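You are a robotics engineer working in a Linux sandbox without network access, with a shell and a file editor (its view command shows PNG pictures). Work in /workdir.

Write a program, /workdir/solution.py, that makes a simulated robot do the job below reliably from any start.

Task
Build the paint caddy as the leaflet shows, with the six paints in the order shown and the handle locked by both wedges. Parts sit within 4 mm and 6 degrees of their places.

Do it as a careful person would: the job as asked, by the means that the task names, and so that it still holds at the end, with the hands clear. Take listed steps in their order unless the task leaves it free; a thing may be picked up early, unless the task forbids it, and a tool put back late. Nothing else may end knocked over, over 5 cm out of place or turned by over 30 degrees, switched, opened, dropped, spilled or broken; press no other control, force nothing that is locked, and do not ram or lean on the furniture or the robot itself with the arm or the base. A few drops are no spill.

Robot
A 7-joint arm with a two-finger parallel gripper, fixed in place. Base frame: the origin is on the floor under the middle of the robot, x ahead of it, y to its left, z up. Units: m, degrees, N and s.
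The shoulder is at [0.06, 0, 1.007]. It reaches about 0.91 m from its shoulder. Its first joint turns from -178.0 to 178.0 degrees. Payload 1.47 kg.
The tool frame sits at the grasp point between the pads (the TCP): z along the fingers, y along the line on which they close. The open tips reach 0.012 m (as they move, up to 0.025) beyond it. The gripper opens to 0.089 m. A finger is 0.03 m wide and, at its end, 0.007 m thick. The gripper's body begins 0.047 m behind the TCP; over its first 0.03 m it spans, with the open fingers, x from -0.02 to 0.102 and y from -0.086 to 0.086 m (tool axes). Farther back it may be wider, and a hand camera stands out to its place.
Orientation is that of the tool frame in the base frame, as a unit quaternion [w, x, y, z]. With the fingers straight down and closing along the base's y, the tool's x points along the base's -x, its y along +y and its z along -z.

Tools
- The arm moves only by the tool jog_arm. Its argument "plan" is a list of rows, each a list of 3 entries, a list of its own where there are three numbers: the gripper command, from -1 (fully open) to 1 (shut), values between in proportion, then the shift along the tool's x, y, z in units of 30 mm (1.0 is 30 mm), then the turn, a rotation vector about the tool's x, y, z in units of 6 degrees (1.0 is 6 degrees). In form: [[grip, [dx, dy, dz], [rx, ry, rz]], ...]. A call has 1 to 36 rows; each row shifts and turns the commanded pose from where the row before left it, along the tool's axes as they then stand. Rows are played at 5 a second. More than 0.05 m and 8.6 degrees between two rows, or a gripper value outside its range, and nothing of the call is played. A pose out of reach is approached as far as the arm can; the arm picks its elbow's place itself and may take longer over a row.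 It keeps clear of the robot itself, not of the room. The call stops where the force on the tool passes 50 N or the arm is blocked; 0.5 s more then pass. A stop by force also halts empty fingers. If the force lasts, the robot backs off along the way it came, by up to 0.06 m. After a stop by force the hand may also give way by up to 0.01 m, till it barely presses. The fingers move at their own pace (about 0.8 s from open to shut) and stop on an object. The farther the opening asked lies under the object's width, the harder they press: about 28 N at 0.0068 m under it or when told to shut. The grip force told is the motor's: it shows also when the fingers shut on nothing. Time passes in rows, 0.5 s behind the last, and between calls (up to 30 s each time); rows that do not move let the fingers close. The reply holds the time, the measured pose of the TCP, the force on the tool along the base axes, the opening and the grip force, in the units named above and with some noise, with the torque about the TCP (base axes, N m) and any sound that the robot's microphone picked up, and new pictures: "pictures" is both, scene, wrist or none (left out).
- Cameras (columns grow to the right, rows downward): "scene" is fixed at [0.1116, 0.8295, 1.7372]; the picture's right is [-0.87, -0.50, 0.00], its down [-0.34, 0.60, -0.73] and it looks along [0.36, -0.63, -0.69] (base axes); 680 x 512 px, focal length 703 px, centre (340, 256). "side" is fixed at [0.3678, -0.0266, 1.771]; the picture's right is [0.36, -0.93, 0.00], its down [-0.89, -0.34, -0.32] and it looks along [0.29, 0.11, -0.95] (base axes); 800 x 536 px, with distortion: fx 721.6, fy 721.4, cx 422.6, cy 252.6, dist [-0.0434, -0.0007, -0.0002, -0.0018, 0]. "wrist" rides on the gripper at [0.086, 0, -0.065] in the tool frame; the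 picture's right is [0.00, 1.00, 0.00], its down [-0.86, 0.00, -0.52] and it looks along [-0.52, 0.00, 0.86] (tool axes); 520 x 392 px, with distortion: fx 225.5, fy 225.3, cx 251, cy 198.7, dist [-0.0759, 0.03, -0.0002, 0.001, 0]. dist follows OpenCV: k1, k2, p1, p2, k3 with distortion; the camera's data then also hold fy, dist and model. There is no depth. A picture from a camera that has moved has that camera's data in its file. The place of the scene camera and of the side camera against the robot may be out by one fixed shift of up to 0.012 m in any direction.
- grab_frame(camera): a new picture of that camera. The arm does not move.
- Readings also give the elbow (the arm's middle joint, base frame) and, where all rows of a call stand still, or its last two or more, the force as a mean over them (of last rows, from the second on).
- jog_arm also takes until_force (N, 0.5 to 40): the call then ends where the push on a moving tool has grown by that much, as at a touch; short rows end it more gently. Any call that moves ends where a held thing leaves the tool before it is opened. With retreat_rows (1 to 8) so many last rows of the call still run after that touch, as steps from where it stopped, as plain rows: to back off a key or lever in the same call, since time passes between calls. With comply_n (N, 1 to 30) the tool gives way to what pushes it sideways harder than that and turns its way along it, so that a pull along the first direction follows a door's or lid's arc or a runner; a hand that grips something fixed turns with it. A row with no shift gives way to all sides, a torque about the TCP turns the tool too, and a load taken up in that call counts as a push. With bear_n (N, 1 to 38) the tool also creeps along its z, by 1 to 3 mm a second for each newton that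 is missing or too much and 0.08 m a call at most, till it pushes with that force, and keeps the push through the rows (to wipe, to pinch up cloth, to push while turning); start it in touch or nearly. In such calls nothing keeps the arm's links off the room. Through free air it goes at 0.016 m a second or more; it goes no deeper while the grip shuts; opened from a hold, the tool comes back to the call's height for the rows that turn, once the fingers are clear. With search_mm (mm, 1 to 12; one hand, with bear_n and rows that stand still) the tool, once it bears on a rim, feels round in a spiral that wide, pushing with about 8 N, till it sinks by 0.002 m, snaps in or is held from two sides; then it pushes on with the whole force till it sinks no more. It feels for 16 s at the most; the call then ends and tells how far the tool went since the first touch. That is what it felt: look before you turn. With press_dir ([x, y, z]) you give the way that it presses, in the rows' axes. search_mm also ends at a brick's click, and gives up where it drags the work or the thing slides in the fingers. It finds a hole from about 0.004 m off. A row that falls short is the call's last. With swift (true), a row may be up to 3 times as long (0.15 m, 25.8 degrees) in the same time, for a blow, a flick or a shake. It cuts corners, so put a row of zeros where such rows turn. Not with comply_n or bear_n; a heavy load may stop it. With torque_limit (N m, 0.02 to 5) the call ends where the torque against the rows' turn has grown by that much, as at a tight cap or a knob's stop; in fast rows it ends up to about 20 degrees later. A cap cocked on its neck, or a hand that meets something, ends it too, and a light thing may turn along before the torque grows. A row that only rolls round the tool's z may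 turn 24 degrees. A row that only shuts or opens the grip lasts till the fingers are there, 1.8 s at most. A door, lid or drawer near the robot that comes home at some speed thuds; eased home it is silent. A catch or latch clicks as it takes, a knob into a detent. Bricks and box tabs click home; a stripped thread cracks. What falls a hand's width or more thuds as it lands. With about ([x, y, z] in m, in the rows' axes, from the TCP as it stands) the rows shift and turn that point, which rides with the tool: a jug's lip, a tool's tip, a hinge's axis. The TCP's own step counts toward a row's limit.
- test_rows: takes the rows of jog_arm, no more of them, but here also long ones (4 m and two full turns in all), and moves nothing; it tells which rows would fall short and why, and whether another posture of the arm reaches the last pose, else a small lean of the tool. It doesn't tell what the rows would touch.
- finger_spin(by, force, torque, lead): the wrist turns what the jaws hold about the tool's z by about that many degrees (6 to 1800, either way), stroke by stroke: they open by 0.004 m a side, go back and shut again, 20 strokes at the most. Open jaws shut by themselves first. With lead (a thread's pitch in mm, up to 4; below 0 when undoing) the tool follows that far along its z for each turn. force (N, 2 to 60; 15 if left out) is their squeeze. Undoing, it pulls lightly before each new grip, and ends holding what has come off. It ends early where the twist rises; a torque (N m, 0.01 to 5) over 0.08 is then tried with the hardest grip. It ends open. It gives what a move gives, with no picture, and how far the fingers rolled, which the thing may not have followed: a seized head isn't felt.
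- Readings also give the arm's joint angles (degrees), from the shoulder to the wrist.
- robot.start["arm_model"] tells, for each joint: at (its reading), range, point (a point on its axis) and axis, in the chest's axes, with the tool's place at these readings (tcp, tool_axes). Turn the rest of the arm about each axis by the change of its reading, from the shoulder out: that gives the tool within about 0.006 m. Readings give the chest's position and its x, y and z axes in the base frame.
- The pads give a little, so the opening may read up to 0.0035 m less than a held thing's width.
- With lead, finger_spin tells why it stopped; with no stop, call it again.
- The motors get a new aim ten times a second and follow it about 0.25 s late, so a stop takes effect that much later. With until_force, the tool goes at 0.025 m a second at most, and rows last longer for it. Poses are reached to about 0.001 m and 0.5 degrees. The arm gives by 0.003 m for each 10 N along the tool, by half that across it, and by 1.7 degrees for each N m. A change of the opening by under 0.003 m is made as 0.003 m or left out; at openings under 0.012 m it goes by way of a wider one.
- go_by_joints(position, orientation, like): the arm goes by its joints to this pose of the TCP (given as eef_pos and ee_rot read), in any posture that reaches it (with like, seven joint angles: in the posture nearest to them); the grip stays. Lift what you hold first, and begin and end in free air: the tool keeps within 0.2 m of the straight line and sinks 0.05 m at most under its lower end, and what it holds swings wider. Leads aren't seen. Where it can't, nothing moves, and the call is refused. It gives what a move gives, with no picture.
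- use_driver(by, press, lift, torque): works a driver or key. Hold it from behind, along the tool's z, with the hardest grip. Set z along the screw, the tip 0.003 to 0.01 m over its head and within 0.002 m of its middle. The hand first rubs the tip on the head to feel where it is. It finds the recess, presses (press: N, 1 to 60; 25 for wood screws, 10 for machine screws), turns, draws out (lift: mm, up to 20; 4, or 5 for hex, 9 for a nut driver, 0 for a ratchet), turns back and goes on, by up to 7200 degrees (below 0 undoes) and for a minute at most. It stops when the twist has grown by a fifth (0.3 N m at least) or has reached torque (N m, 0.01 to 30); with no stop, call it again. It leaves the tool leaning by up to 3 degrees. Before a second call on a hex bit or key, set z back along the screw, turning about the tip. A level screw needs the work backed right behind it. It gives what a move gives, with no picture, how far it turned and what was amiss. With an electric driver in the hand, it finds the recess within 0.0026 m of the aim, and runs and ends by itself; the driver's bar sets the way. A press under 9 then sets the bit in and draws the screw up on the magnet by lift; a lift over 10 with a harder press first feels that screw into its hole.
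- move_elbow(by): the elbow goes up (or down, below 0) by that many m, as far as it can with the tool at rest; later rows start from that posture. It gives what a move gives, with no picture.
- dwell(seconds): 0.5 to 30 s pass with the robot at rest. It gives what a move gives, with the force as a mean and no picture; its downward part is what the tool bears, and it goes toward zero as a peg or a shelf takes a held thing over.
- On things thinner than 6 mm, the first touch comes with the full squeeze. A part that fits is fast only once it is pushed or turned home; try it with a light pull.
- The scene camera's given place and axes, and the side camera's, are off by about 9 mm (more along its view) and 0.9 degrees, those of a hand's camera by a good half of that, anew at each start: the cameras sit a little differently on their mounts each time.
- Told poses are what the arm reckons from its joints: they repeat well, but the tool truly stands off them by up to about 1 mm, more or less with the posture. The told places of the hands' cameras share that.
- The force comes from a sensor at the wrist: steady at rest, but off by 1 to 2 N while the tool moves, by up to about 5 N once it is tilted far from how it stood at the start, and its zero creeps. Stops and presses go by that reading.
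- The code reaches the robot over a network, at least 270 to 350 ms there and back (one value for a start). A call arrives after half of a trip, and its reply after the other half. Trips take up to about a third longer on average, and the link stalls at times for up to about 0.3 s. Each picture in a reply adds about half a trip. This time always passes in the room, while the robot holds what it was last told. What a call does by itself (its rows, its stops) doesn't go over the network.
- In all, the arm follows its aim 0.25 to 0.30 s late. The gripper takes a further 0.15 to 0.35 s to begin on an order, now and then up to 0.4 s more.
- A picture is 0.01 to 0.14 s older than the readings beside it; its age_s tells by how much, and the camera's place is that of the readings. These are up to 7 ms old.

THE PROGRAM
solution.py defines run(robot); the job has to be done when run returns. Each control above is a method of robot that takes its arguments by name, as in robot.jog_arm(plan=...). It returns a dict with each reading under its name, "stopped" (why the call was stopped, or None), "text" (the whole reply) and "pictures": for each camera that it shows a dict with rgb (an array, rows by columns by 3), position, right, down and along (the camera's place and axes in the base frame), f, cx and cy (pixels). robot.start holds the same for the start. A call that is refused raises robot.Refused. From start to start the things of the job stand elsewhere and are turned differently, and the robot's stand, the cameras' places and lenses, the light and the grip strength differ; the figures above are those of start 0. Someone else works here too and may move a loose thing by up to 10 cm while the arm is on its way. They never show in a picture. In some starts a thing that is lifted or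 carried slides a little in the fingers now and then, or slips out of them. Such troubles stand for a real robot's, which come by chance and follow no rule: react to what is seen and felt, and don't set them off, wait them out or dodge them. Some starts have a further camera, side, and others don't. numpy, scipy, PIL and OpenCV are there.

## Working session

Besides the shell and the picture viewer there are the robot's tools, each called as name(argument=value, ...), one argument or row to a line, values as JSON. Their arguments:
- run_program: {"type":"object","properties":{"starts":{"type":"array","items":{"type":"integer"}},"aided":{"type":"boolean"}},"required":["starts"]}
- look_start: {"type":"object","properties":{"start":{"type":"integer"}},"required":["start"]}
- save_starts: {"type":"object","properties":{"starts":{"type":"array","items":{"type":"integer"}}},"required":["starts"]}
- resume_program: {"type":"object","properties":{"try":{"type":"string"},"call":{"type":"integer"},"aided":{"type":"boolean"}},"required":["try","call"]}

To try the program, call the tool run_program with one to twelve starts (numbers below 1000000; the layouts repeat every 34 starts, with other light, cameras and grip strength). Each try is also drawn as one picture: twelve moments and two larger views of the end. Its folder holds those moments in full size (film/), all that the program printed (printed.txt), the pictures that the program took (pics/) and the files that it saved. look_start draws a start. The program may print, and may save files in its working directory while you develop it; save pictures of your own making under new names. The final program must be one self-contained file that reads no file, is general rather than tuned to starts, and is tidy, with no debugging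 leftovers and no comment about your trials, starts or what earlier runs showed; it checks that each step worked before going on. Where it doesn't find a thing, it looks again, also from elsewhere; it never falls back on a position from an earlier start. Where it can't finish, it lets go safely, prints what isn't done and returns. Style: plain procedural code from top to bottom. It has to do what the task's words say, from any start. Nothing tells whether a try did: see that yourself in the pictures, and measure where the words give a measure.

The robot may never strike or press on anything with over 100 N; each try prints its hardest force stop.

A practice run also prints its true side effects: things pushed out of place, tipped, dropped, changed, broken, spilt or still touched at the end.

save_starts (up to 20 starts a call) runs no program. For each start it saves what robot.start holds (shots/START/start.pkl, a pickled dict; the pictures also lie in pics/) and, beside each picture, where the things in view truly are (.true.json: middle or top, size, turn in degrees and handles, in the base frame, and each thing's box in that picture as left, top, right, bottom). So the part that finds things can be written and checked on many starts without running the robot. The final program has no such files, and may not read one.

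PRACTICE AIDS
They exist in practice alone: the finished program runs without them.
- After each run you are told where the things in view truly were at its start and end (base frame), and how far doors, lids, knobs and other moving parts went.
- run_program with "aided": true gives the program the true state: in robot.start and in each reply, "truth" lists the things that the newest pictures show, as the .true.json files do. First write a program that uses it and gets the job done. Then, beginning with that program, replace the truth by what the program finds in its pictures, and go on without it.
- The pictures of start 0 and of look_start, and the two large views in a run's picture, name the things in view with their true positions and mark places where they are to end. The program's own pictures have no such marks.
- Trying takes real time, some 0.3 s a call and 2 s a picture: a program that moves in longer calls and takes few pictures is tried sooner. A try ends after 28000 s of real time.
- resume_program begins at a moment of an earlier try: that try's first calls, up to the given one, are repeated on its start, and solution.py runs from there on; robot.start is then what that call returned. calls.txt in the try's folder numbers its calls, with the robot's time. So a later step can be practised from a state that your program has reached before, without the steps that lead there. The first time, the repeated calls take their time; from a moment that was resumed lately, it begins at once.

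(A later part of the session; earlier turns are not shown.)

run_program(
  starts=[100,101,102,103,104,105,106,107,108,109,110,111],
)

```text
start 100: the program ran to its end; ended at 1000 s after 380 calls; force stops 0; side effects: none; picture: runs/037_start100/film.png
truly, at the start (base frame, m): caddy side middle [0.547, 0.365, 0.774], turned -90.0 degrees; caddy side middle [0.602, 0.365, 0.774], turned -90.0 degrees; caddy divider middle [0.657, 0.365, 0.774], turned -90.0 degrees; bottle deck middle [0.625, -0.145, 0.762], turned -90.0 degrees; sealed red paint middle [0.512, -0.215, 0.799], turned -82.0 degrees; sealed orange paint middle [0.442, -0.075, 0.799], turned -104.0 degrees; sealed yellow paint middle [0.512, -0.145, 0.799], turned -70.0 degrees; sealed green paint middle [0.442, -0.215, 0.799], turned -95.0 degrees; sealed blue paint middle [0.512, -0.075, 0.799], turned -78.0 degrees; sealed purple paint middle [0.442, -0.145, 0.799], turned -108.0 degrees; caddy handle middle [0.452, 0.11, 0.765], turned -90.0 degrees; handle wedge middle [0.457, 0.325, 0.778], turned -90.0 degrees; handle wedge middle [0.457, 0.4, 0.778], turned -90.0 degrees
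truly, at the end (base frame, m): caddy side middle [0.545, 0.109, 0.783], turned -89.0 degrees; caddy side middle [0.639, 0.11, 0.783], turned -90.0 degrees; caddy divider middle [0.592, 0.109, 0.783], turned -90.0 degrees; bottle deck middle [0.592, 0.109, 0.812], turned -89.0 degrees; sealed red paint middle [0.568, 0.162, 0.808], turned -82.0 degrees; sealed orange paint middle [0.569, 0.108, 0.808], turned -103.0 degrees; sealed yellow paint middle [0.57, 0.055, 0.808], turned -69.0 degrees; sealed green paint middle [0.614, 0.164, 0.808], turned -96.0 degrees; sealed blue paint middle [0.615, 0.109, 0.808], turned -77.0 degrees; sealed purple paint middle [0.617, 0.056, 0.808], turned -107.0 degrees; caddy handle middle [0.592, 0.109, 0.905], turned -90.0 degrees; handle wedge middle [0.592, 0.01, 0.914], turned -89.0 degrees; handle wedge middle [0.59, 0.209, 0.914], turned -89.0 degrees; caddy base middle [0.592, 0.11, 0.836], turned -89.0 degrees; paint caddy work board middle [0.547, 0.11, 0.757], turned -90.0 degrees; paint caddy leaflet middle [0.876, 0.046, 0.873], turned -72.0 degrees
The caddy is built.

start 101: the program ran to its end; ended at 1683 s after 630 calls; force stops 0; side effects: none; picture: runs/037_start101/film.png
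truly, at the start (base frame, m): caddy side middle [0.547, 0.415, 0.774], turned -90.0 degrees; caddy side middle [0.602, 0.415, 0.774], turned -90.0 degrees; caddy divider middle [0.657, 0.415, 0.774], turned -90.0 degrees; bottle deck middle [0.625, -0.095, 0.762], turned -90.0 degrees; sealed red paint middle [0.512, -0.165, 0.799], turned -82.0 degrees; sealed orange paint middle [0.442, -0.025, 0.799], turned -104.0 degrees; sealed yellow paint middle [0.512, -0.095, 0.799], turned -70.0 degrees; sealed green paint middle [0.442, -0.165, 0.799], turned -95.0 degrees; sealed blue paint middle [0.512, -0.025, 0.799], turned -78.0 degrees; sealed purple paint middle [0.442, -0.095, 0.799], turned -108.0 degrees; caddy handle middle [0.452, 0.16, 0.765], turned -90.0 degrees; handle wedge middle [0.457, 0.375, 0.778], turned -90.0 degrees; handle wedge middle [0.457, 0.45, 0.778], turned -90.0 degrees
truly, at the end (base frame, m): caddy side middle [0.544, 0.16, 0.783], turned -90.0 degrees; caddy side middle [0.638, 0.16, 0.783], turned -90.0 degrees; caddy divider middle [0.591, 0.16, 0.783], turned -90.0 degrees; bottle deck middle [0.59, 0.16, 0.812], turned -90.0 degrees; sealed red paint middle [0.568, 0.214, 0.808], turned -82.0 degrees; sealed orange paint middle [0.567, 0.16, 0.808], turned -104.0 degrees; sealed yellow paint middle [0.566, 0.106, 0.808], turned -70.0 degrees; sealed green paint middle [0.614, 0.214, 0.808], turned -95.0 degrees; sealed blue paint middle [0.615, 0.161, 0.808], turned -78.0 degrees; sealed purple paint middle [0.612, 0.105, 0.808], turned -108.0 degrees; caddy handle middle [0.591, 0.16, 0.905], turned -90.0 degrees; handle wedge middle [0.59, 0.061, 0.914], turned -90.0 degrees; handle wedge middle [0.591, 0.26, 0.914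], turned -90.0 degrees; caddy base middle [0.591, 0.16, 0.836], turned -90.0 degrees; paint caddy work board middle [0.547, 0.16, 0.757], turned -90.0 degrees; paint caddy leaflet middle [0.89, 0.172, 0.873], turned -93.0 degrees
divider: it slipped out of the fingers
divider: it slipped out of the fingers
divider: there is no room to take it
divider: the fingers have missed it
divider: the arm was stopped on its way
left wedge: it slipped out of the fingers
left wedge: it slipped out of the fingers
The caddy is built.

start 102: the program ran to its end; ended at 1209 s after 446 calls; force stops 0; side effects: none; picture: runs/037_start102/film.png
truly, at the start (base frame, m): caddy side middle [0.647, 0.315, 0.774], turned -90.0 degrees; caddy side middle [0.702, 0.315, 0.774], turned -90.0 degrees; caddy divider middle [0.757, 0.315, 0.774], turned -90.0 degrees; bottle deck middle [0.725, -0.195, 0.762], turned -90.0 degrees; sealed red paint middle [0.612, -0.265, 0.799], turned -82.0 degrees; sealed orange paint middle [0.542, -0.125, 0.799], turned -104.0 degrees; sealed yellow paint middle [0.612, -0.195, 0.799], turned -70.0 degrees; sealed green paint middle [0.542, -0.265, 0.799], turned -95.0 degrees; sealed blue paint middle [0.612, -0.125, 0.799], turned -78.0 degrees; sealed purple paint middle [0.542, -0.195, 0.799], turned -108.0 degrees; caddy handle middle [0.552, 0.06, 0.765], turned -90.0 degrees; handle wedge middle [0.557, 0.275, 0.778], turned -90.0 degrees; handle wedge middle [0.557, 0.35, 0.778], turned -90.0 degrees; caddy base middle [0.692, 0.06, 0.836], turned -90.0 degrees; paint caddy work board middle [0.647, 0.06, 0.757], turned -90.0 degrees
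truly, at the end (base frame, m): caddy side middle [0.645, 0.059, 0.783], turned -90.0 degrees; caddy side middle [0.739, 0.058, 0.783], turned -90.0 degrees; caddy divider middle [0.692, 0.058, 0.783], turned -90.0 degrees; bottle deck middle [0.692, 0.059, 0.812], turned -90.0 degrees; sealed red paint middle [0.669, 0.113, 0.808], turned -82.0 degrees; sealed orange paint middle [0.668, 0.06, 0.808], turned -104.0 degrees; sealed yellow paint middle [0.669, 0.006, 0.808], turned -70.0 degrees; sealed green paint middle [0.716, 0.112, 0.808], turned -99.0 degrees; sealed blue paint middle [0.716, 0.058, 0.808], turned -78.0 degrees; sealed purple paint middle [0.715, 0.004, 0.808], turned -108.0 degrees; caddy handle middle [0.691, 0.059, 0.905], turned -90.0 degrees; handle wedge middle [0.69, -0.04, 0.914], turned -90.0 degrees; handle wedge middle [0.692, 0.159, 0.914], turned -91.0 degrees; caddy base middle [0.692, 0.059, 0.836], turned -90.0 degrees; paint caddy work board middle [0.647, 0.06, 0.757], turned -90.0 degrees; paint caddy leaflet middle [1.004, -0.048, 0.873], turned -89.0 degrees
front side: it has moved in the fingers
left wedge: it slipped out of the fingers
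The caddy is built.

start 103: the program ran to its end; ended at 1091 s after 415 calls; force stops 0; side effects: none; picture: runs/037_start103/film.png
truly, at the start (base frame, m): caddy side middle [0.647, 0.315, 0.774], turned -90.0 degrees; caddy side middle [0.702, 0.315, 0.774], turned -90.0 degrees; caddy divider middle [0.757, 0.315, 0.774], turned -90.0 degrees; bottle deck middle [0.725, -0.195, 0.762], turned -90.0 degrees; sealed red paint middle [0.612, -0.265, 0.799], turned -82.0 degrees; sealed orange paint middle [0.542, -0.125, 0.799], turned -104.0 degrees; sealed yellow paint middle [0.612, -0.195, 0.799], turned -70.0 degrees; sealed green paint middle [0.542, -0.265, 0.799], turned -95.0 degrees; sealed blue paint middle [0.612, -0.125, 0.799], turned -78.0 degrees; sealed purple paint middle [0.542, -0.195, 0.799], turned -108.0 degrees; caddy handle middle [0.552, 0.06, 0.765], turned -90.0 degrees; handle wedge middle [0.557, 0.275, 0.778], turned -90.0 degrees; handle wedge middle [0.557, 0.35, 0.778], turned -90.0 degrees
truly, at the end (base frame, m): caddy side middle [0.645, 0.059, 0.783], turned -90.0 degrees; caddy side middle [0.739, 0.059, 0.783], turned -90.0 degrees; caddy divider middle [0.692, 0.059, 0.783], turned -90.0 degrees; bottle deck middle [0.692, 0.059, 0.812], turned -90.0 degrees; sealed red paint middle [0.67, 0.112, 0.808], turned -82.0 degrees; sealed orange paint middle [0.669, 0.059, 0.808], turned -104.0 degrees; sealed yellow paint middle [0.668, 0.005, 0.808], turned -70.0 degrees; sealed green paint middle [0.715, 0.113, 0.808], turned -95.0 degrees; sealed blue paint middle [0.716, 0.059, 0.808], turned -78.0 degrees; sealed purple paint middle [0.717, 0.005, 0.808], turned -107.0 degrees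; caddy handle middle [0.692, 0.059, 0.905], turned -90.0 degrees; handle wedge middle [0.691, -0.041, 0.914], turned -89.0 degrees; handle wedge middle [0.691, 0.158, 0.914], turned -90.0 degrees; caddy base middle [0.692, 0.059, 0.836], turned -90.0 degrees; paint caddy work board middle [0.647, 0.06, 0.757], turned -90.0 degrees; paint caddy leaflet middle [0.932, 0.027, 0.873], turned -89.0 degrees
front side: it has moved in the fingers
The caddy is built.

start 104: the program ran to its end; ended at 1045 s after 397 calls; force stops 0; side effects: none; picture: runs/037_start104/film.png
truly, at the start (base frame, m): caddy side middle [0.697, 0.215, 0.774], turned -90.0 degrees; caddy side middle [0.752, 0.215, 0.774], turned -90.0 degrees; caddy divider middle [0.807, 0.215, 0.774], turned -90.0 degrees; bottle deck middle [0.775, -0.295, 0.762], turned -90.0 degrees; sealed red paint middle [0.662, -0.365, 0.799], turned -82.0 degrees; sealed orange paint middle [0.592, -0.225, 0.799], turned -104.0 degrees; sealed yellow paint middle [0.662, -0.295, 0.799], turned -70.0 degrees; sealed green paint middle [0.592, -0.365, 0.799], turned -95.0 degrees; sealed blue paint middle [0.662, -0.225, 0.799], turned -78.0 degrees; sealed purple paint middle [0.592, -0.295, 0.799], turned -108.0 degrees; caddy handle middle [0.602, -0.04, 0.765], turned -90.0 degrees; handle wedge middle [0.607, 0.175, 0.778], turned -90.0 degrees; handle wedge middle [0.607, 0.25, 0.778], turned -90.0 degrees
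truly, at the end (base frame, m): caddy side middle [0.694, -0.041, 0.783], turned -90.0 degrees; caddy side middle [0.788, -0.041, 0.783], turned -90.0 degrees; caddy divider middle [0.741, -0.041, 0.783], turned -90.0 degrees; bottle deck middle [0.741, -0.04, 0.812], turned -90.0 degrees; sealed red paint middle [0.718, 0.013, 0.808], turned -82.0 degrees; sealed orange paint middle [0.718, -0.04, 0.808], turned -104.0 degrees; sealed yellow paint middle [0.718, -0.094, 0.808], turned -70.0 degrees; sealed green paint middle [0.764, 0.014, 0.808], turned -95.0 degrees; sealed blue paint middle [0.765, -0.04, 0.808], turned -78.0 degrees; sealed purple paint middle [0.765, -0.094, 0.808], turned -108.0 degrees; caddy handle middle [0.74, -0.041, 0.905], turned -90.0 degrees; handle wedge middle [0.74, -0.14, 0.914], turned -89.0 degrees; handle wedge middle [0.74, 0.058, 0.914], turned -90.0 degrees; caddy base middle [0.741, -0.041, 0.836], turned -90.0 degrees; paint caddy work board middle [0.697, -0.04, 0.757], turned -90.0 degrees; paint caddy leaflet middle [1.022, -0.147, 0.873], turned -100.0 degrees
The caddy is built.

start 105: the program ran to its end; ended at 1005 s after 384 calls; force stops 0; side effects: none; picture: runs/037_start105/film.png
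truly, at the start (base frame, m): caddy side middle [0.597, 0.315, 0.774], turned -90.0 degrees; caddy side middle [0.652, 0.315, 0.774], turned -90.0 degrees; caddy divider middle [0.707, 0.315, 0.774], turned -90.0 degrees; bottle deck middle [0.675, -0.195, 0.762], turned -90.0 degrees; sealed red paint middle [0.562, -0.265, 0.799], turned -82.0 degrees; sealed orange paint middle [0.492, -0.125, 0.799], turned -104.0 degrees; sealed yellow paint middle [0.562, -0.195, 0.799], turned -70.0 degrees; sealed green paint middle [0.492, -0.265, 0.799], turned -95.0 degrees; sealed blue paint middle [0.562, -0.125, 0.799], turned -78.0 degrees; sealed purple paint middle [0.492, -0.195, 0.799], turned -108.0 degrees; caddy handle middle [0.502, 0.06, 0.765], turned -90.0 degrees; handle wedge middle [0.507, 0.275, 0.778], turned -90.0 degrees; handle wedge middle [0.507, 0.35, 0.778], turned -90.0 degrees; caddy base middle [0.642, 0.06, 0.836], turned -90.0 degrees; paint caddy work board middle [0.597, 0.06, 0.757], turned -90.0 degrees
truly, at the end (base frame, m): caddy side middle [0.594, 0.059, 0.783], turned -90.0 degrees; caddy side middle [0.688, 0.06, 0.783], turned -90.0 degrees; caddy divider middle [0.641, 0.059, 0.783], turned -90.0 degrees; bottle deck middle [0.64, 0.059, 0.812], turned -90.0 degrees; sealed red paint middle [0.616, 0.113, 0.808], turned -82.0 degrees; sealed orange paint middle [0.617, 0.061, 0.808], turned -105.0 degrees; sealed yellow paint middle [0.616, 0.005, 0.808], turned -70.0 degrees; sealed green paint middle [0.663, 0.113, 0.808], turned -95.0 degrees; sealed blue paint middle [0.665, 0.059, 0.808], turned -78.0 degrees; sealed purple paint middle [0.663, 0.005, 0.808], turned -108.0 degrees; caddy handle middle [0.641,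 0.059, 0.905], turned -90.0 degrees; handle wedge middle [0.641, -0.04, 0.914], turned -90.0 degrees; handle wedge middle [0.64, 0.158, 0.914], turned -90.0 degrees; caddy base middle [0.641, 0.06, 0.836], turned -90.0 degrees; paint caddy work board middle [0.597, 0.06, 0.757], turned -90.0 degrees; paint caddy leaflet middle [0.882, 0.02, 0.873], turned -96.0 degrees
The caddy is built.

start 106: the program ran to its end; ended at 1132 s after 425 calls; force stops 0; side effects: none; picture: runs/037_start106/film.png
truly, at the start (base frame, m): caddy side middle [0.547, 0.265, 0.774], turned -90.0 degrees; caddy side middle [0.602, 0.265, 0.774], turned -90.0 degrees; caddy divider middle [0.657, 0.265, 0.774], turned -90.0 degrees; bottle deck middle [0.625, -0.245, 0.762], turned -90.0 degrees; sealed red paint middle [0.512, -0.315, 0.799], turned -82.0 degrees; sealed orange paint middle [0.442, -0.175, 0.799], turned -104.0 degrees; sealed yellow paint middle [0.512, -0.245, 0.799], turned -70.0 degrees; sealed green paint middle [0.442, -0.315, 0.799], turned -95.0 degrees; sealed blue paint middle [0.512, -0.175, 0.799], turned -78.0 degrees; sealed purple paint middle [0.442, -0.245, 0.799], turned -108.0 degrees; caddy handle middle [0.452, 0.01, 0.765], turned -90.0 degrees; handle wedge middle [0.457, 0.225, 0.778], turned -90.0 degrees; handle wedge middle [0.457, 0.3, 0.778], turned -90.0 degrees; caddy base middle [0.592, 0.01, 0.836], turned -90.0 degrees; paint caddy work board middle [0.547, 0.01, 0.757], turned -90.0 degrees
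truly, at the end (base frame, m): caddy side middle [0.545, 0.011, 0.783], turned -91.0 degrees; caddy side middle [0.639, 0.01, 0.783], turned -90.0 degrees; caddy divider middle [0.592, 0.011, 0.783], turned -91.0 degrees; bottle deck middle [0.592, 0.01, 0.812], turned -90.0 degrees; sealed red paint middle [0.569, 0.063, 0.808], turned -82.0 degrees; sealed orange paint middle [0.568, 0.01, 0.808], turned -104.0 degrees; sealed yellow paint middle [0.568, -0.044, 0.808], turned -70.0 degrees; sealed green paint middle [0.614, 0.064, 0.808], turned -96.0 degrees; sealed blue paint middle [0.616, 0.009, 0.808], turned -79.0 degrees; sealed purple paint middle [0.616, -0.044, 0.808], turned -108.0 degrees; caddy handle middle [0.592, 0.01, 0.905], turned -91.0 degrees; handle wedge middle [0.59, -0.089, 0.914], turned -90.0 degrees; handle wedge middle [0.593, 0.109, 0.914], turned -91.0 degrees; caddy base middle [0.592, 0.01, 0.836], turned -91.0 degrees; paint caddy work board middle [0.547, 0.01, 0.757], turned -90.0 degrees; paint caddy leaflet middle [0.872, 0.097, 0.873], turned -103.0 degrees
handle: it jams in the windows
The caddy is built.

start 107: the program ran to its end; ended at 1659 s after 601 calls; force stops 0; side effects: none; picture: runs/037_start107/film.png
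truly, at the start (base frame, m): caddy side middle [0.597, 0.365, 0.774], turned -90.0 degrees; caddy side middle [0.652, 0.365, 0.774], turned -90.0 degrees; caddy divider middle [0.707, 0.365, 0.774], turned -90.0 degrees; bottle deck middle [0.675, -0.145, 0.762], turned -90.0 degrees; sealed red paint middle [0.562, -0.215, 0.799], turned -82.0 degrees; sealed orange paint middle [0.492, -0.075, 0.799], turned -104.0 degrees; sealed yellow paint middle [0.562, -0.145, 0.799], turned -70.0 degrees; sealed green paint middle [0.492, -0.215, 0.799], turned -95.0 degrees; sealed blue paint middle [0.562, -0.075, 0.799], turned -78.0 degrees; sealed purple paint middle [0.492, -0.145, 0.799], turned -108.0 degrees; caddy handle middle [0.502, 0.11, 0.765], turned -90.0 degrees; handle wedge middle [0.507, 0.325, 0.778], turned -90.0 degrees; handle wedge middle [0.507, 0.4, 0.778], turned -90.0 degrees
truly, at the end (base frame, m): caddy side middle [0.595, 0.11, 0.783], turned 90.0 degrees; caddy side middle [0.689, 0.11, 0.783], turned -90.0 degrees; caddy divider middle [0.641, 0.11, 0.783], turned -90.0 degrees; bottle deck middle [0.641, 0.11, 0.812], turned -90.0 degrees; sealed red paint middle [0.618, 0.164, 0.808], turned -81.0 degrees; sealed orange paint middle [0.618, 0.111, 0.808], turned -103.0 degrees; sealed yellow paint middle [0.618, 0.056, 0.808], turned -70.0 degrees; sealed green paint middle [0.663, 0.164, 0.808], turned -96.0 degrees; sealed blue paint middle [0.664, 0.11, 0.808], turned -79.0 degrees; sealed purple paint middle [0.665, 0.056, 0.808], turned -108.0 degrees; caddy handle middle [0.641, 0.111, 0.905], turned -90.0 degrees; handle wedge middle [0.641, 0.011, 0.914], turned -90.0 degrees; handle wedge middle [0.64, 0.211, 0.914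], turned -90.0 degrees; caddy base middle [0.642, 0.11, 0.836], turned -90.0 degrees; paint caddy work board middle [0.597, 0.11, 0.757], turned -90.0 degrees; paint caddy leaflet middle [0.923, 0.008, 0.873], turned -78.0 degrees
front side: it has moved in the fingers
front side: it slipped out of the fingers
front side: there is no room to take it
front side: there is no room to take it
front side: it has moved in the fingers
handle: it jams in the windows
The caddy is built.

start 108: the program ran to its end; ended at 995 s after 381 calls; force stops 0; side effects: none; picture: runs/037_start108/film.png
truly, at the start (base frame, m): caddy side middle [0.547, 0.365, 0.774], turned -90.0 degrees; caddy side middle [0.602, 0.365, 0.774], turned -90.0 degrees; caddy divider middle [0.657, 0.365, 0.774], turned -90.0 degrees; bottle deck middle [0.625, -0.145, 0.762], turned -90.0 degrees; sealed red paint middle [0.512, -0.215, 0.799], turned -82.0 degrees; sealed orange paint middle [0.442, -0.075, 0.799], turned -104.0 degrees; sealed yellow paint middle [0.512, -0.145, 0.799], turned -70.0 degrees; sealed green paint middle [0.442, -0.215, 0.799], turned -95.0 degrees; sealed blue paint middle [0.512, -0.075, 0.799], turned -78.0 degrees; sealed purple paint middle [0.442, -0.145, 0.799], turned -108.0 degrees; caddy handle middle [0.452, 0.11, 0.765], turned -90.0 degrees; handle wedge middle [0.457, 0.325, 0.778], turned -90.0 degrees; handle wedge middle [0.457, 0.4, 0.778], turned -90.0 degrees; caddy base middle [0.592, 0.11, 0.836], turned -90.0 degrees; paint caddy work board middle [0.547, 0.11, 0.757], turned -90.0 degrees
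truly, at the end (base frame, m): caddy side middle [0.546, 0.11, 0.783], turned -90.0 degrees; caddy side middle [0.64, 0.11, 0.783], turned -90.0 degrees; caddy divider middle [0.593, 0.111, 0.783], turned -90.0 degrees; bottle deck middle [0.593, 0.111, 0.812], turned -90.0 degrees; sealed red paint middle [0.569, 0.165, 0.808], turned -81.0 degrees; sealed orange paint middle [0.569, 0.109, 0.808], turned -103.0 degrees; sealed yellow paint middle [0.57, 0.057, 0.808], turned -70.0 degrees; sealed green paint middle [0.615, 0.165, 0.808], turned -95.0 degrees; sealed blue paint middle [0.616, 0.111, 0.808], turned -78.0 degrees; sealed purple paint middle [0.618, 0.057, 0.808], turned -108.0 degrees; caddy handle middle [0.593, 0.112, 0.905], turned -90.0 degrees; handle wedge middle [0.593, 0.012, 0.914], turned -90.0 degrees; handle wedge middle [0.592, 0.211, 0.914], turned -90.0 degrees; caddy base middle [0.593, 0.11, 0.836], turned -90.0 degrees; paint caddy work board middle [0.547, 0.11, 0.757], turned -90.0 degrees; paint caddy leaflet middle [0.911, 0.092, 0.873], turned -109.0 degrees
The caddy is built.

start 109: the program ran to its end; ended at 1056 s after 402 calls; force stops 0; side effects: none; picture: runs/037_start109/film.png
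truly, at the start (base frame, m): caddy side middle [0.597, 0.215, 0.774], turned -90.0 degrees; caddy side middle [0.652, 0.215, 0.774], turned -90.0 degrees; caddy divider middle [0.707, 0.215, 0.774], turned -90.0 degrees; bottle deck middle [0.675, -0.295, 0.762], turned -90.0 degrees; sealed red paint middle [0.562, -0.365, 0.799], turned -82.0 degrees; sealed orange paint middle [0.492, -0.225, 0.799], turned -104.0 degrees; sealed yellow paint middle [0.562, -0.295, 0.799], turned -70.0 degrees; sealed green paint middle [0.492, -0.365, 0.799], turned -95.0 degrees; sealed blue paint middle [0.562, -0.225, 0.799], turned -78.0 degrees; sealed purple paint middle [0.492, -0.295, 0.799], turned -108.0 degrees; caddy handle middle [0.502, -0.04, 0.765], turned -90.0 degrees; handle wedge middle [0.507, 0.175, 0.778], turned -90.0 degrees; handle wedge middle [0.507, 0.25, 0.778], turned -90.0 degrees; caddy base middle [0.642, -0.04, 0.836], turned -90.0 degrees; paint caddy work board middle [0.597, -0.04, 0.757], turned -90.0 degrees
truly, at the end (base frame, m): caddy side middle [0.595, -0.041, 0.783], turned -90.0 degrees; caddy side middle [0.689, -0.04, 0.783], turned -90.0 degrees; caddy divider middle [0.642, -0.041, 0.783], turned -90.0 degrees; bottle deck middle [0.641, -0.041, 0.812], turned -90.0 degrees; sealed red paint middle [0.618, 0.013, 0.808], turned -82.0 degrees; sealed orange paint middle [0.618, -0.042, 0.808], turned -103.0 degrees; sealed yellow paint middle [0.618, -0.094, 0.808], turned -70.0 degrees; sealed green paint middle [0.665, 0.013, 0.808], turned -95.0 degrees; sealed blue paint middle [0.665, -0.041, 0.808], turned -78.0 degrees; sealed purple paint middle [0.666, -0.095, 0.808], turned -107.0 degrees; caddy handle middle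 [0.641, -0.039, 0.905], turned -90.0 degrees; handle wedge middle [0.641, -0.139, 0.914], turned -89.0 degrees; handle wedge middle [0.64, 0.06, 0.914], turned -90.0 degrees; caddy base middle [0.642, -0.04, 0.836], turned -90.0 degrees; paint caddy work board middle [0.597, -0.04, 0.757], turned -90.0 degrees; paint caddy leaflet middle [0.938, -0.159, 0.873], turned -103.0 degrees
handle: it jams in the windows
The caddy is built.

start 110: the program ran to its end; ended at 1076 s after 398 calls; force stops 0; side effects: none; picture: runs/037_start110/film.png
truly, at the start (base frame, m): caddy side middle [0.597, 0.415, 0.774], turned -90.0 degrees; caddy side middle [0.652, 0.415, 0.774], turned -90.0 degrees; caddy divider middle [0.707, 0.415, 0.774], turned -90.0 degrees; bottle deck middle [0.675, -0.095, 0.762], turned -90.0 degrees; sealed red paint middle [0.562, -0.165, 0.799], turned -82.0 degrees; sealed orange paint middle [0.492, -0.025, 0.799], turned -104.0 degrees; sealed yellow paint middle [0.562, -0.095, 0.799], turned -70.0 degrees; sealed green paint middle [0.492, -0.165, 0.799], turned -95.0 degrees; sealed blue paint middle [0.562, -0.025, 0.799], turned -78.0 degrees; sealed purple paint middle [0.492, -0.095, 0.799], turned -108.0 degrees; caddy handle middle [0.502, 0.16, 0.765], turned -90.0 degrees; handle wedge middle [0.507, 0.375, 0.778], turned -90.0 degrees; handle wedge middle [0.507, 0.45, 0.778], turned -90.0 degrees
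truly, at the end (base frame, m): caddy side middle [0.595, 0.158, 0.783], turned -90.0 degrees; caddy side middle [0.689, 0.159, 0.783], turned -90.0 degrees; caddy divider middle [0.642, 0.159, 0.783], turned -90.0 degrees; bottle deck middle [0.641, 0.159, 0.812], turned -90.0 degrees; sealed red paint middle [0.617, 0.214, 0.808], turned -82.0 degrees; sealed orange paint middle [0.618, 0.159, 0.808], turned -104.0 degrees; sealed yellow paint middle [0.618, 0.105, 0.808], turned -70.0 degrees; sealed green paint middle [0.664, 0.213, 0.808], turned -96.0 degrees; sealed blue paint middle [0.665, 0.159, 0.808], turned -78.0 degrees; sealed purple paint middle [0.665, 0.106, 0.808], turned -108.0 degrees; caddy handle middle [0.642, 0.16, 0.905], turned -90.0 degrees; handle wedge middle [0.642, 0.06, 0.914], turned -90.0 degrees; handle wedge middle [0.641, 0.26, 0.914], turned -90.0 degrees; caddy base middle [0.642, 0.159, 0.836], turned -90.0 degrees; paint caddy work board middle [0.597, 0.16, 0.757], turned -90.0 degrees; paint caddy leaflet middle [0.967, 0.215, 0.873], turned -101.0 degrees
The caddy is built.

start 111: the program ran to its end; ended at 1047 s after 387 calls; force stops 0; side effects: none; picture: runs/037_start111/film.png
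truly, at the start (base frame, m): caddy side middle [0.647, 0.265, 0.774], turned -90.0 degrees; caddy side middle [0.702, 0.265, 0.774], turned -90.0 degrees; caddy divider middle [0.757, 0.265, 0.774], turned -90.0 degrees; bottle deck middle [0.725, -0.245, 0.762], turned -90.0 degrees; sealed red paint middle [0.612, -0.315, 0.799], turned -82.0 degrees; sealed orange paint middle [0.542, -0.175, 0.799], turned -104.0 degrees; sealed yellow paint middle [0.612, -0.245, 0.799], turned -70.0 degrees; sealed green paint middle [0.542, -0.315, 0.799], turned -95.0 degrees; sealed blue paint middle [0.612, -0.175, 0.799], turned -78.0 degrees; sealed purple paint middle [0.542, -0.245, 0.799], turned -108.0 degrees; caddy handle middle [0.552, 0.01, 0.765], turned -90.0 degrees; handle wedge middle [0.557, 0.225, 0.778], turned -90.0 degrees; handle wedge middle [0.557, 0.3, 0.778], turned -90.0 degrees
truly, at the end (base frame, m): caddy side middle [0.646, 0.01, 0.783], turned -90.0 degrees; caddy side middle [0.74, 0.01, 0.783], turned -90.0 degrees; caddy divider middle [0.693, 0.01, 0.783], turned -90.0 degrees; bottle deck middle [0.693, 0.01, 0.812], turned -90.0 degrees; sealed red paint middle [0.671, 0.064, 0.808], turned -82.0 degrees; sealed orange paint middle [0.671, 0.011, 0.808], turned -105.0 degrees; sealed yellow paint middle [0.671, -0.043, 0.808], turned -70.0 degrees; sealed green paint middle [0.718, 0.064, 0.808], turned -95.0 degrees; sealed blue paint middle [0.718, 0.01, 0.808], turned -78.0 degrees; sealed purple paint middle [0.717, -0.044, 0.808], turned -108.0 degrees; caddy handle middle [0.693, 0.009, 0.905], turned -90.0 degrees; handle wedge middle [0.692, -0.09, 0.914], turned -90.0 degrees; handle wedge middle [0.693, 0.109, 0.914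], turned -90.0 degrees; caddy base middle [0.693, 0.01, 0.836], turned -90.0 degrees; paint caddy work board middle [0.647, 0.01, 0.757], turned -90.0 degrees; paint caddy leaflet middle [0.935, -0.045, 0.873], turned -94.0 degrees
The caddy is built.
```

View /workdir/runs/037_start107/film.png

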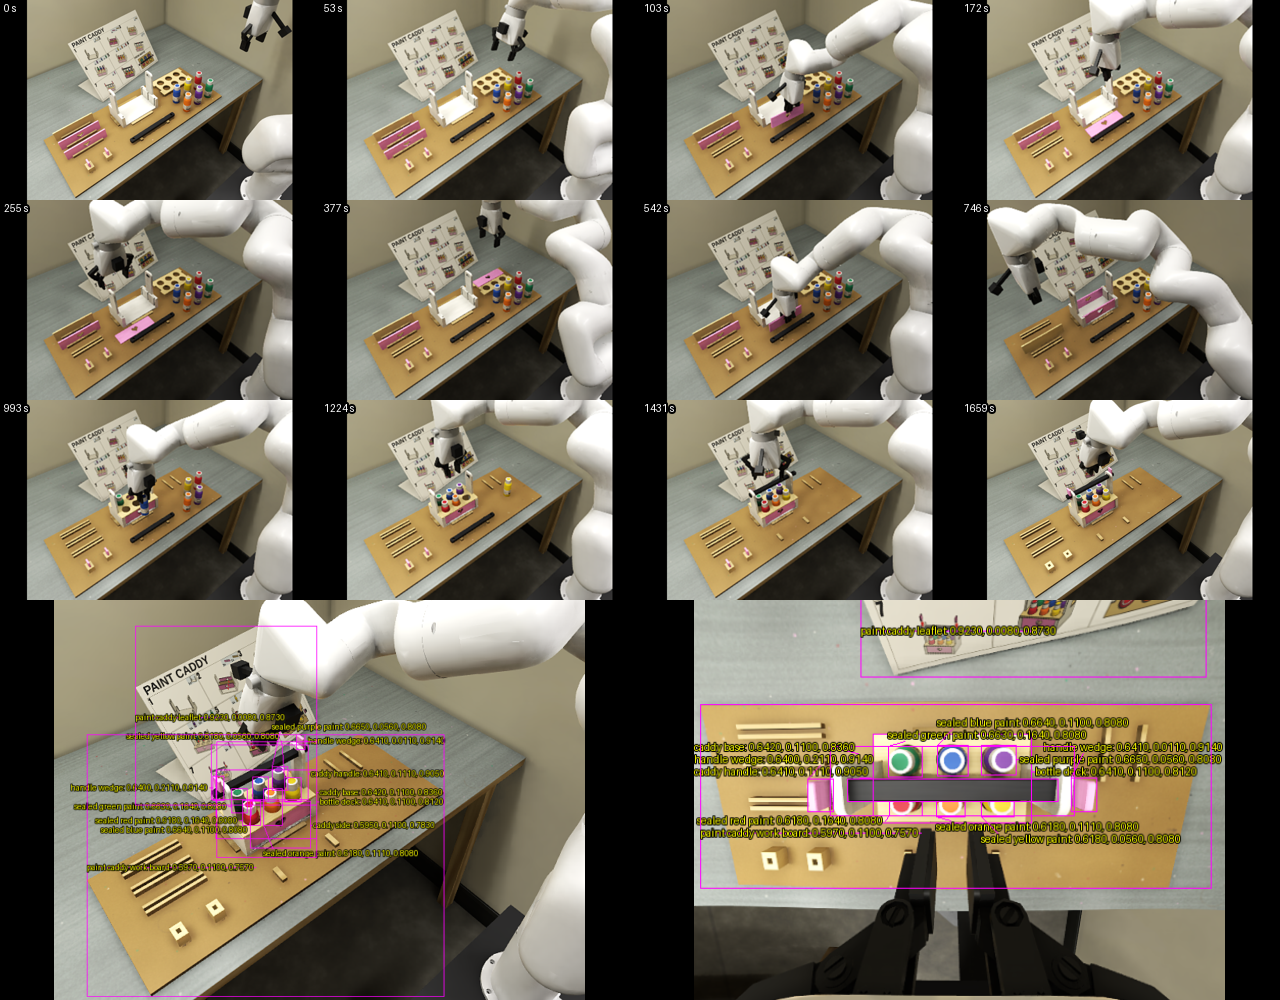

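```bash
cd /workdir; grep -l "jams" runs/03[3-7]*/printed.txt; ls runs/037_start109; tail -150 runs/037_start109/calls.txt | cut -c1-220 | head -120
```

```text
runs/034_start44/printed.txt
runs/035_start37/printed.txt
runs/036_start56/printed.txt
runs/037_start106/printed.txt
runs/037_start107/printed.txt
runs/037_start109/printed.txt
calls.txt
film
film.png
pics
printed.txt
solution.py
253 675.3 s jog_arm
254 676.6 s jog_arm
255 678.2 s jog_arm
256 688.4 s jog_arm
257 694.3 s jog_arm
258 695.4 s jog_arm
259 697.4 s jog_arm
260 698.5 s jog_arm
261 701.0 s jog_arm
262 704.7 s jog_arm
263 708.6 s jog_arm
264 711.0 s jog_arm
265 712.5 s jog_arm
266 714.5 s jog_arm
267 715.8 s jog_arm
268 716.9 s jog_arm
269 719.1 s jog_arm
270 720.3 s jog_arm
271 722.0 s go_by_joints
272 723.1 s jog_arm
273 725.1 s jog_arm
274 726.2 s jog_arm
275 727.9 s jog_arm
276 731.6 s jog_arm
277 732.7 s jog_arm
278 734.3 s jog_arm
279 736.0 s jog_arm
280 746.6 s jog_arm
281 756.4 s jog_arm
282 757.5 s jog_arm
283 760.3 s jog_arm
284 761.4 s jog_arm
285 764.2 s jog_arm
286 767.1 s jog_arm
287 769.3 s jog_arm
288 772.8 s jog_arm
289 776.3 s jog_arm
290 779.7 s jog_arm
291 783.2 s jog_arm
292 784.3 s jog_arm
293 786.4 s jog_arm
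294 787.8 s jog_arm
295 789.7 s jog_arm
296 791.2 s jog_arm
297 792.4 s go_by_joints
298 793.9 s jog_arm
299 795.2 s jog_arm
300 796.3 s jog_arm
301 798.0 s jog_arm
302 801.7 s jog_arm
303 802.8 s jog_arm
304 804.4 s jog_arm
305 806.0 s jog_arm
306 810.7 s jog_arm
307 811.8 s jog_arm
308 813.5 s jog_arm
309 816.1 s jog_arm
310 818.3 s jog_arm
311 819.4 s jog_arm
312 822.8 s jog_arm
313 823.9 s jog_arm
314 826.9 s jog_arm
315 828.0 s jog_arm
316 831.0 s jog_arm
317 832.1 s jog_arm
318 834.2 s jog_arm
319 835.6 s jog_arm
320 837.5 s jog_arm
321 839.0 s jog_arm
322 840.9 s jog_arm
323 843.7 s go_by_joints
324 844.7 s jog_arm
325 848.6 s go_by_joints
326 849.7 s jog_arm
327 852.3 s go_by_joints
328 853.4 s jog_arm
329 855.8 s go_by_joints
330 856.9 s jog_arm
331 859.2 s go_by_joints
332 860.3 s jog_arm
333 863.0 s go_by_joints
334 864.0 s jog_arm
335 880.7 s go_by_joints
336 882.6 s jog_arm
337 883.9 s jog_arm
338 885.0 s jog_arm
339 886.8 s jog_arm
340 890.5 s jog_arm
341 891.6 s jog_arm
342 893.3 s jog_arm
343 894.9 s jog_arm
344 896.0 s jog_arm
345 897.1 s jog_arm
346 899.0 s jog_arm
347 900.5 s jog_arm
348 902.6 s jog_arm
349 903.9 s jog_arm
350 904.9 s jog_arm
351 909.6 s go_by_joints
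352 911.0 s jog_arm
353 912.9 s jog_arm
354 914.0 s jog_arm
355 915.2 s jog_arm
356 918.9 s jog_arm
357 920.0 s jog_arm
358 921.3 s jog_arm
359 922.9 s jog_arm
360 935.2 s jog_arm
361 942.1 s jog_arm
362 943.1 s jog_arm
363 945.3 s jog_arm
364 946.4 s jog_arm
365 949.3 s jog_arm
366 954.9 s jog_arm
367 956.7 s jog_arm
368 960.2 s jog_arm
369 961.7 s jog_arm
370 963.8 s jog_arm
371 964.8 s jog_arm
372 965.9 s jog_arm
```

```bash
cd /workdir && cat lg.sh; grep -n "jams" runs/036_start56/log.txt runs/034_start44/log.txt runs/035_start37/log.txt; n=$(grep -n "jams" runs/036_start56/log.txt | head -1 | cut -d: -f1); sed -n "$((n-40)),$((n+14))p" runs/036_start56/log.txt | cut -c1-230
```

```text
#!/bin/bash
# lg.sh run from to [filter]
awk -v a=$2 -v b=$3 '{n=substr($1,2)+0; if(n>=a && n<=b) print}' runs/$1/log.txt | sed -E 's/ +/ /g; s/\[ /[/g; s/ \]/]/g' | grep -v "${4:-zzzz}" | cut -c1-175
runs/036_start56/log.txt:401:#329 t863 NOTE handle: it jams in the windows
runs/034_start44/log.txt:475:#451 t1163 NOTE handle: it jams in the windows
runs/035_start37/log.txt:475:#463 t1193 NOTE handle: it jams in the windows
#303 t816   move ok   [ -0.08 -91.41 151.15  -0.15  -0.01   0.06] err [ 0.87  0.06  0.2   0.01  0.15 -0.06] F [0.1, -1.5, 2.2] [0.08, 0.02, 0.0]
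#304 t817    HELD truth-est [0.07 0.02 0.27] yaw -90.0 tilt 0 est [-0.12 -0.07  0.14]
#304 t817   hold [ 0.04 -0.06  0.   -0.   -0.    0.05] sup 0.72 slid 0.5 turned 0.1 
#304 t817   fit deck [ 0.04  0.22 -0.05  0.    0.   -0.24] sup 0.96 [-0.04 -0.02 59.88  0.   -0.   -0.26]
#304 t817   fit base [-0.03  0.36 -0.02 -0.   -0.    0.01] sup 0.97 board 0.93
#305 t820   move ok   [  0.25 -91.16 151.17  -0.07  -0.26  -0.23] err [ 0.64 -0.07 -0.9   0.26  0.07  0.23] F [1.8, -1.2, 3.0] [0.1, 0.05, -0.03]
#306 t822   TAKE handle tool [   0.     25.     19.    127.28 -127.28   -0.  ] w 18 36 slack 0.0 att [ -0.07  -0.26 -90.76]
#312 t830   fit handle [ 0.08  0.    0.36  0.   -0.    0.2 ] sup 0.86 [  0.32 -91.17 150.38   0.     0.    -0.03]
#312 t830   fit handle [ 0.03  0.36  0.33  0.    0.   -0.02] sup 0.91 [  0.35 -90.81 150.71   0.     0.    -0.04]
#314 t836   move ok   [  0.6  -65.79 169.48  -0.13  -0.13 -89.95] err [-0.02 -0.24  0.23  0.    0.16 -0.09] F [0.0, -0.5, -0.5] [0.05, -0.03, 0.01]
#315 t838   fit handle [-0.31 -0.    0.1   0.    0.   -0.02] sup 0.97 [  0.04 -90.81 150.11   0.     0.    -0.06]
#315 t838   fit handle [-0.    0.    0.06  0.    0.   -0.  ] sup 0.97 [  0.04 -90.81 150.17   0.     0.    -0.06]
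#317 t842   shut 17.5 28.0 [0.3, 0.1, -0.1]
#318 t846   move ok   [  0.11 -35.41 150.17   0.    -0.     0.05] err [-0.09 -0.09  0.83  0.   -0.   -0.05] F [0.6, -0.3, -0.7] [0.01, 0.07, 0.01]
#319 t847    HELD truth-est [ 0.01  0.37 -0.94] yaw -91.0 tilt 0 est [0.09 0.01 0.01]
#319 t847   hold [ 0.    0.1  -0.    0.    0.    0.13] sup 0.85 slid 0.1 turned 0.1 
#319 t847   fit deck [-0.41 -0.04 -0.15  0.   -0.    0.23] sup 0.99 [-0.38 -0.39 59.87  0.   -0.    0.23]
#319 t847   fit base [-0.11  0.11 -0.09  0.   -0.   -0.03] sup 0.61 board 0.92
#320 t849   move ok   [  0.09 -31.03 150.15  -0.    -0.    -0.29] err [-0.47 -0.22  0.85  0.    0.    0.29] F [0.2, -0.5, -0.7] [0.04, 0.02, 0.01]
#321 t852   move ok   [  0.06 -23.5  150.41   0.08   0.08  -0.21] err [ 1.03 -0.17  0.55 -0.08 -0.08  0.21] F [-1.2, -2.4, -0.1] [0.1, 0.05, 0.12]
#322 t853   move STOP [ -0.32 -22.28 150.38   0.16  -0.    -0.21] err [ 0.06  0.23  0.55  0.   -0.16  0.21] F [-0.7, -0.1, -0.7] [0.07, 0.03, 0.09]
#323 t854    HELD truth-est [-0.49 -0.08 -0.55] yaw -90.0 tilt 0 est [ 0.11 -0.03 -0.33]
#323 t854   hold [ 0.  -0.1 -0.  -0.   0.   0. ] sup 0.86 slid 0.0 turned 0.1 
#323 t854   fit deck [ 0.13 -1.05 -0.03  0.   -0.   -0.01] sup 0.98 [ 0.24 -1.16 60.06 -0.    0.    0.01]
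#323 t854   fit base [ 0.22 -0.08 -0.01  0.    0.   -0.03] sup 0.43 board 0.96
#324 t856   move STOP [ -0.37 -22.29 150.36  -0.     0.    -0.19] err [ 0.72  0.02  0.33 -0.02  0.05  0.04] F [0.1, -1.1, -0.7] [0.06, 0.04, 0.06]
#325 t857    HELD truth-est [-0.18 -0.05 -0.66] yaw -90.0 tilt 0 est [ 0.14 -0.01 -0.22]
#325 t857   hold [ 0.   -0.01 -0.   -0.    0.    0.01] sup 0.82 slid 0.0 turned 0.1 
#325 t857   fit deck [ 0.02  0.26 -0.06  0.   -0.    0.02] sup 0.99 [-0.2   0.34 59.94 -0.   -0.    0.04]
#325 t857   fit base [ 0.33  0.35  0.02 -0.    0.   -0.04] sup 0.93 board 0.97
#326 t859   move STOP [ -0.53 -22.98 150.34  -0.     0.    -0.29] err [ 0.59  0.01  0.17 -0.01  0.09  0.09] F [-0.1, -0.8, -0.6] [0.04, 0.03, 0.05]
#327 t860    HELD truth-est [-0.19 -0.05 -0.66] yaw -90.0 tilt 0 est [ 0.13 -0.01 -0.26]
#327 t860   hold [ 0.   -0.05 -0.   -0.    0.    0.03] sup 0.80 slid 0.1 turned 0.2 
#327 t860   fit deck [-0.01 -0.09 -0.03  0.   -0.    0.  ] sup 0.99 [-0.34 -0.44 59.95  0.   -0.    0.04]
#327 t860   fit base [ 0.34  0.44  0.01 -0.    0.   -0.04] sup 0.93 board 0.97
#328 t862   move STOP [ -0.46 -22.98 150.34  -0.     0.    -0.24] err [ 0.52  0.01  0.09 -0.01  0.11 -0.02] F [0.0, -1.2, -0.5] [0.06, 0.03, 0.06]
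#329 t863    HELD truth-est [-0.19 -0.   -0.66] yaw -90.0 tilt 0 est [ 0.13 -0.01 -0.27]
#329 t863   hold [ 0.    0.05 -0.    0.   -0.   -0.04] sup 0.84 slid 0.0 turned 0.1 
#329 t863   fit deck [ 0.02 -0.09 -0.02  0.   -0.    0.02] sup 0.98 [-0.32 -0.53 59.96  0.   -0.    0.06]
#329 t863   fit base [ 0.34  0.46  0.01 -0.    0.   -0.04] sup 0.93 board 0.97
#329 t863 NOTE handle: it jams in the windows
#329 t863 --- step
#330 t871   move ok   [ -0.13 -90.71 150.15  -0.     0.    -0.46] err [ 0.19 -0.78  0.05 -0.02  0.13  0.21] F [0.4, -0.4, -0.2] [0.05, 0.03, 0.01]
#331 t873 --- step
#346 t902   fit work board [-0.02  0.41  0.15  0.   -0.   -0.05] sup 0.90 [-46.48  -0.25   0.14   0.    -0.     0.2 ]
#346 t902   fit deck [ 0.37  0.65 -0.06  0.    0.    0.12] sup 0.82 [ 0.03  0.18 59.93  0.    0.    0.16]
#346 t902   fit base [-0.46  0.07  0.05  0.    0.    0.09] sup 0.76 board 0.90
#346 t902   SPOT handle True 11s sup 0.78
#346 t902   fit handle [-0.08 -0.    0.15 -0.   -0.   -0.  ] sup 0.79 [  0.11 -90.78 150.11  -0.    -0.   179.97]
#346 t902   fit handle [ 0.   -0.02  0.02 -0.   -0.   -0.  ] sup 0.79 [  0.11 -90.76 150.12  -0.    -0.   179.97]
#346 t902   SETTLED mid [  0.11 -90.76 156.12] rot [ -0.    -0.   179.97] slant 0 height 150.0
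#346 t902 --- step
#346 t902   TAKE handle tool [   0.     25.26   19.    127.28 -127.28   -0.  ] w 18 36 slack 0.0 att [  0.    -0.   -90.16]
#350 t926   fit handle [-0.14 -0.    0.1   0.    0.   -0.02] sup 0.88 [ -0.03 -90.76 150.05  -0.    -0.    -0.06]
#350 t926   fit handle [ 0.   -0.01  0.06 -0.    0.    0.  ] sup 0.89 [ -0.03 -90.77 150.12  -0.    -0.    -0.06]
```

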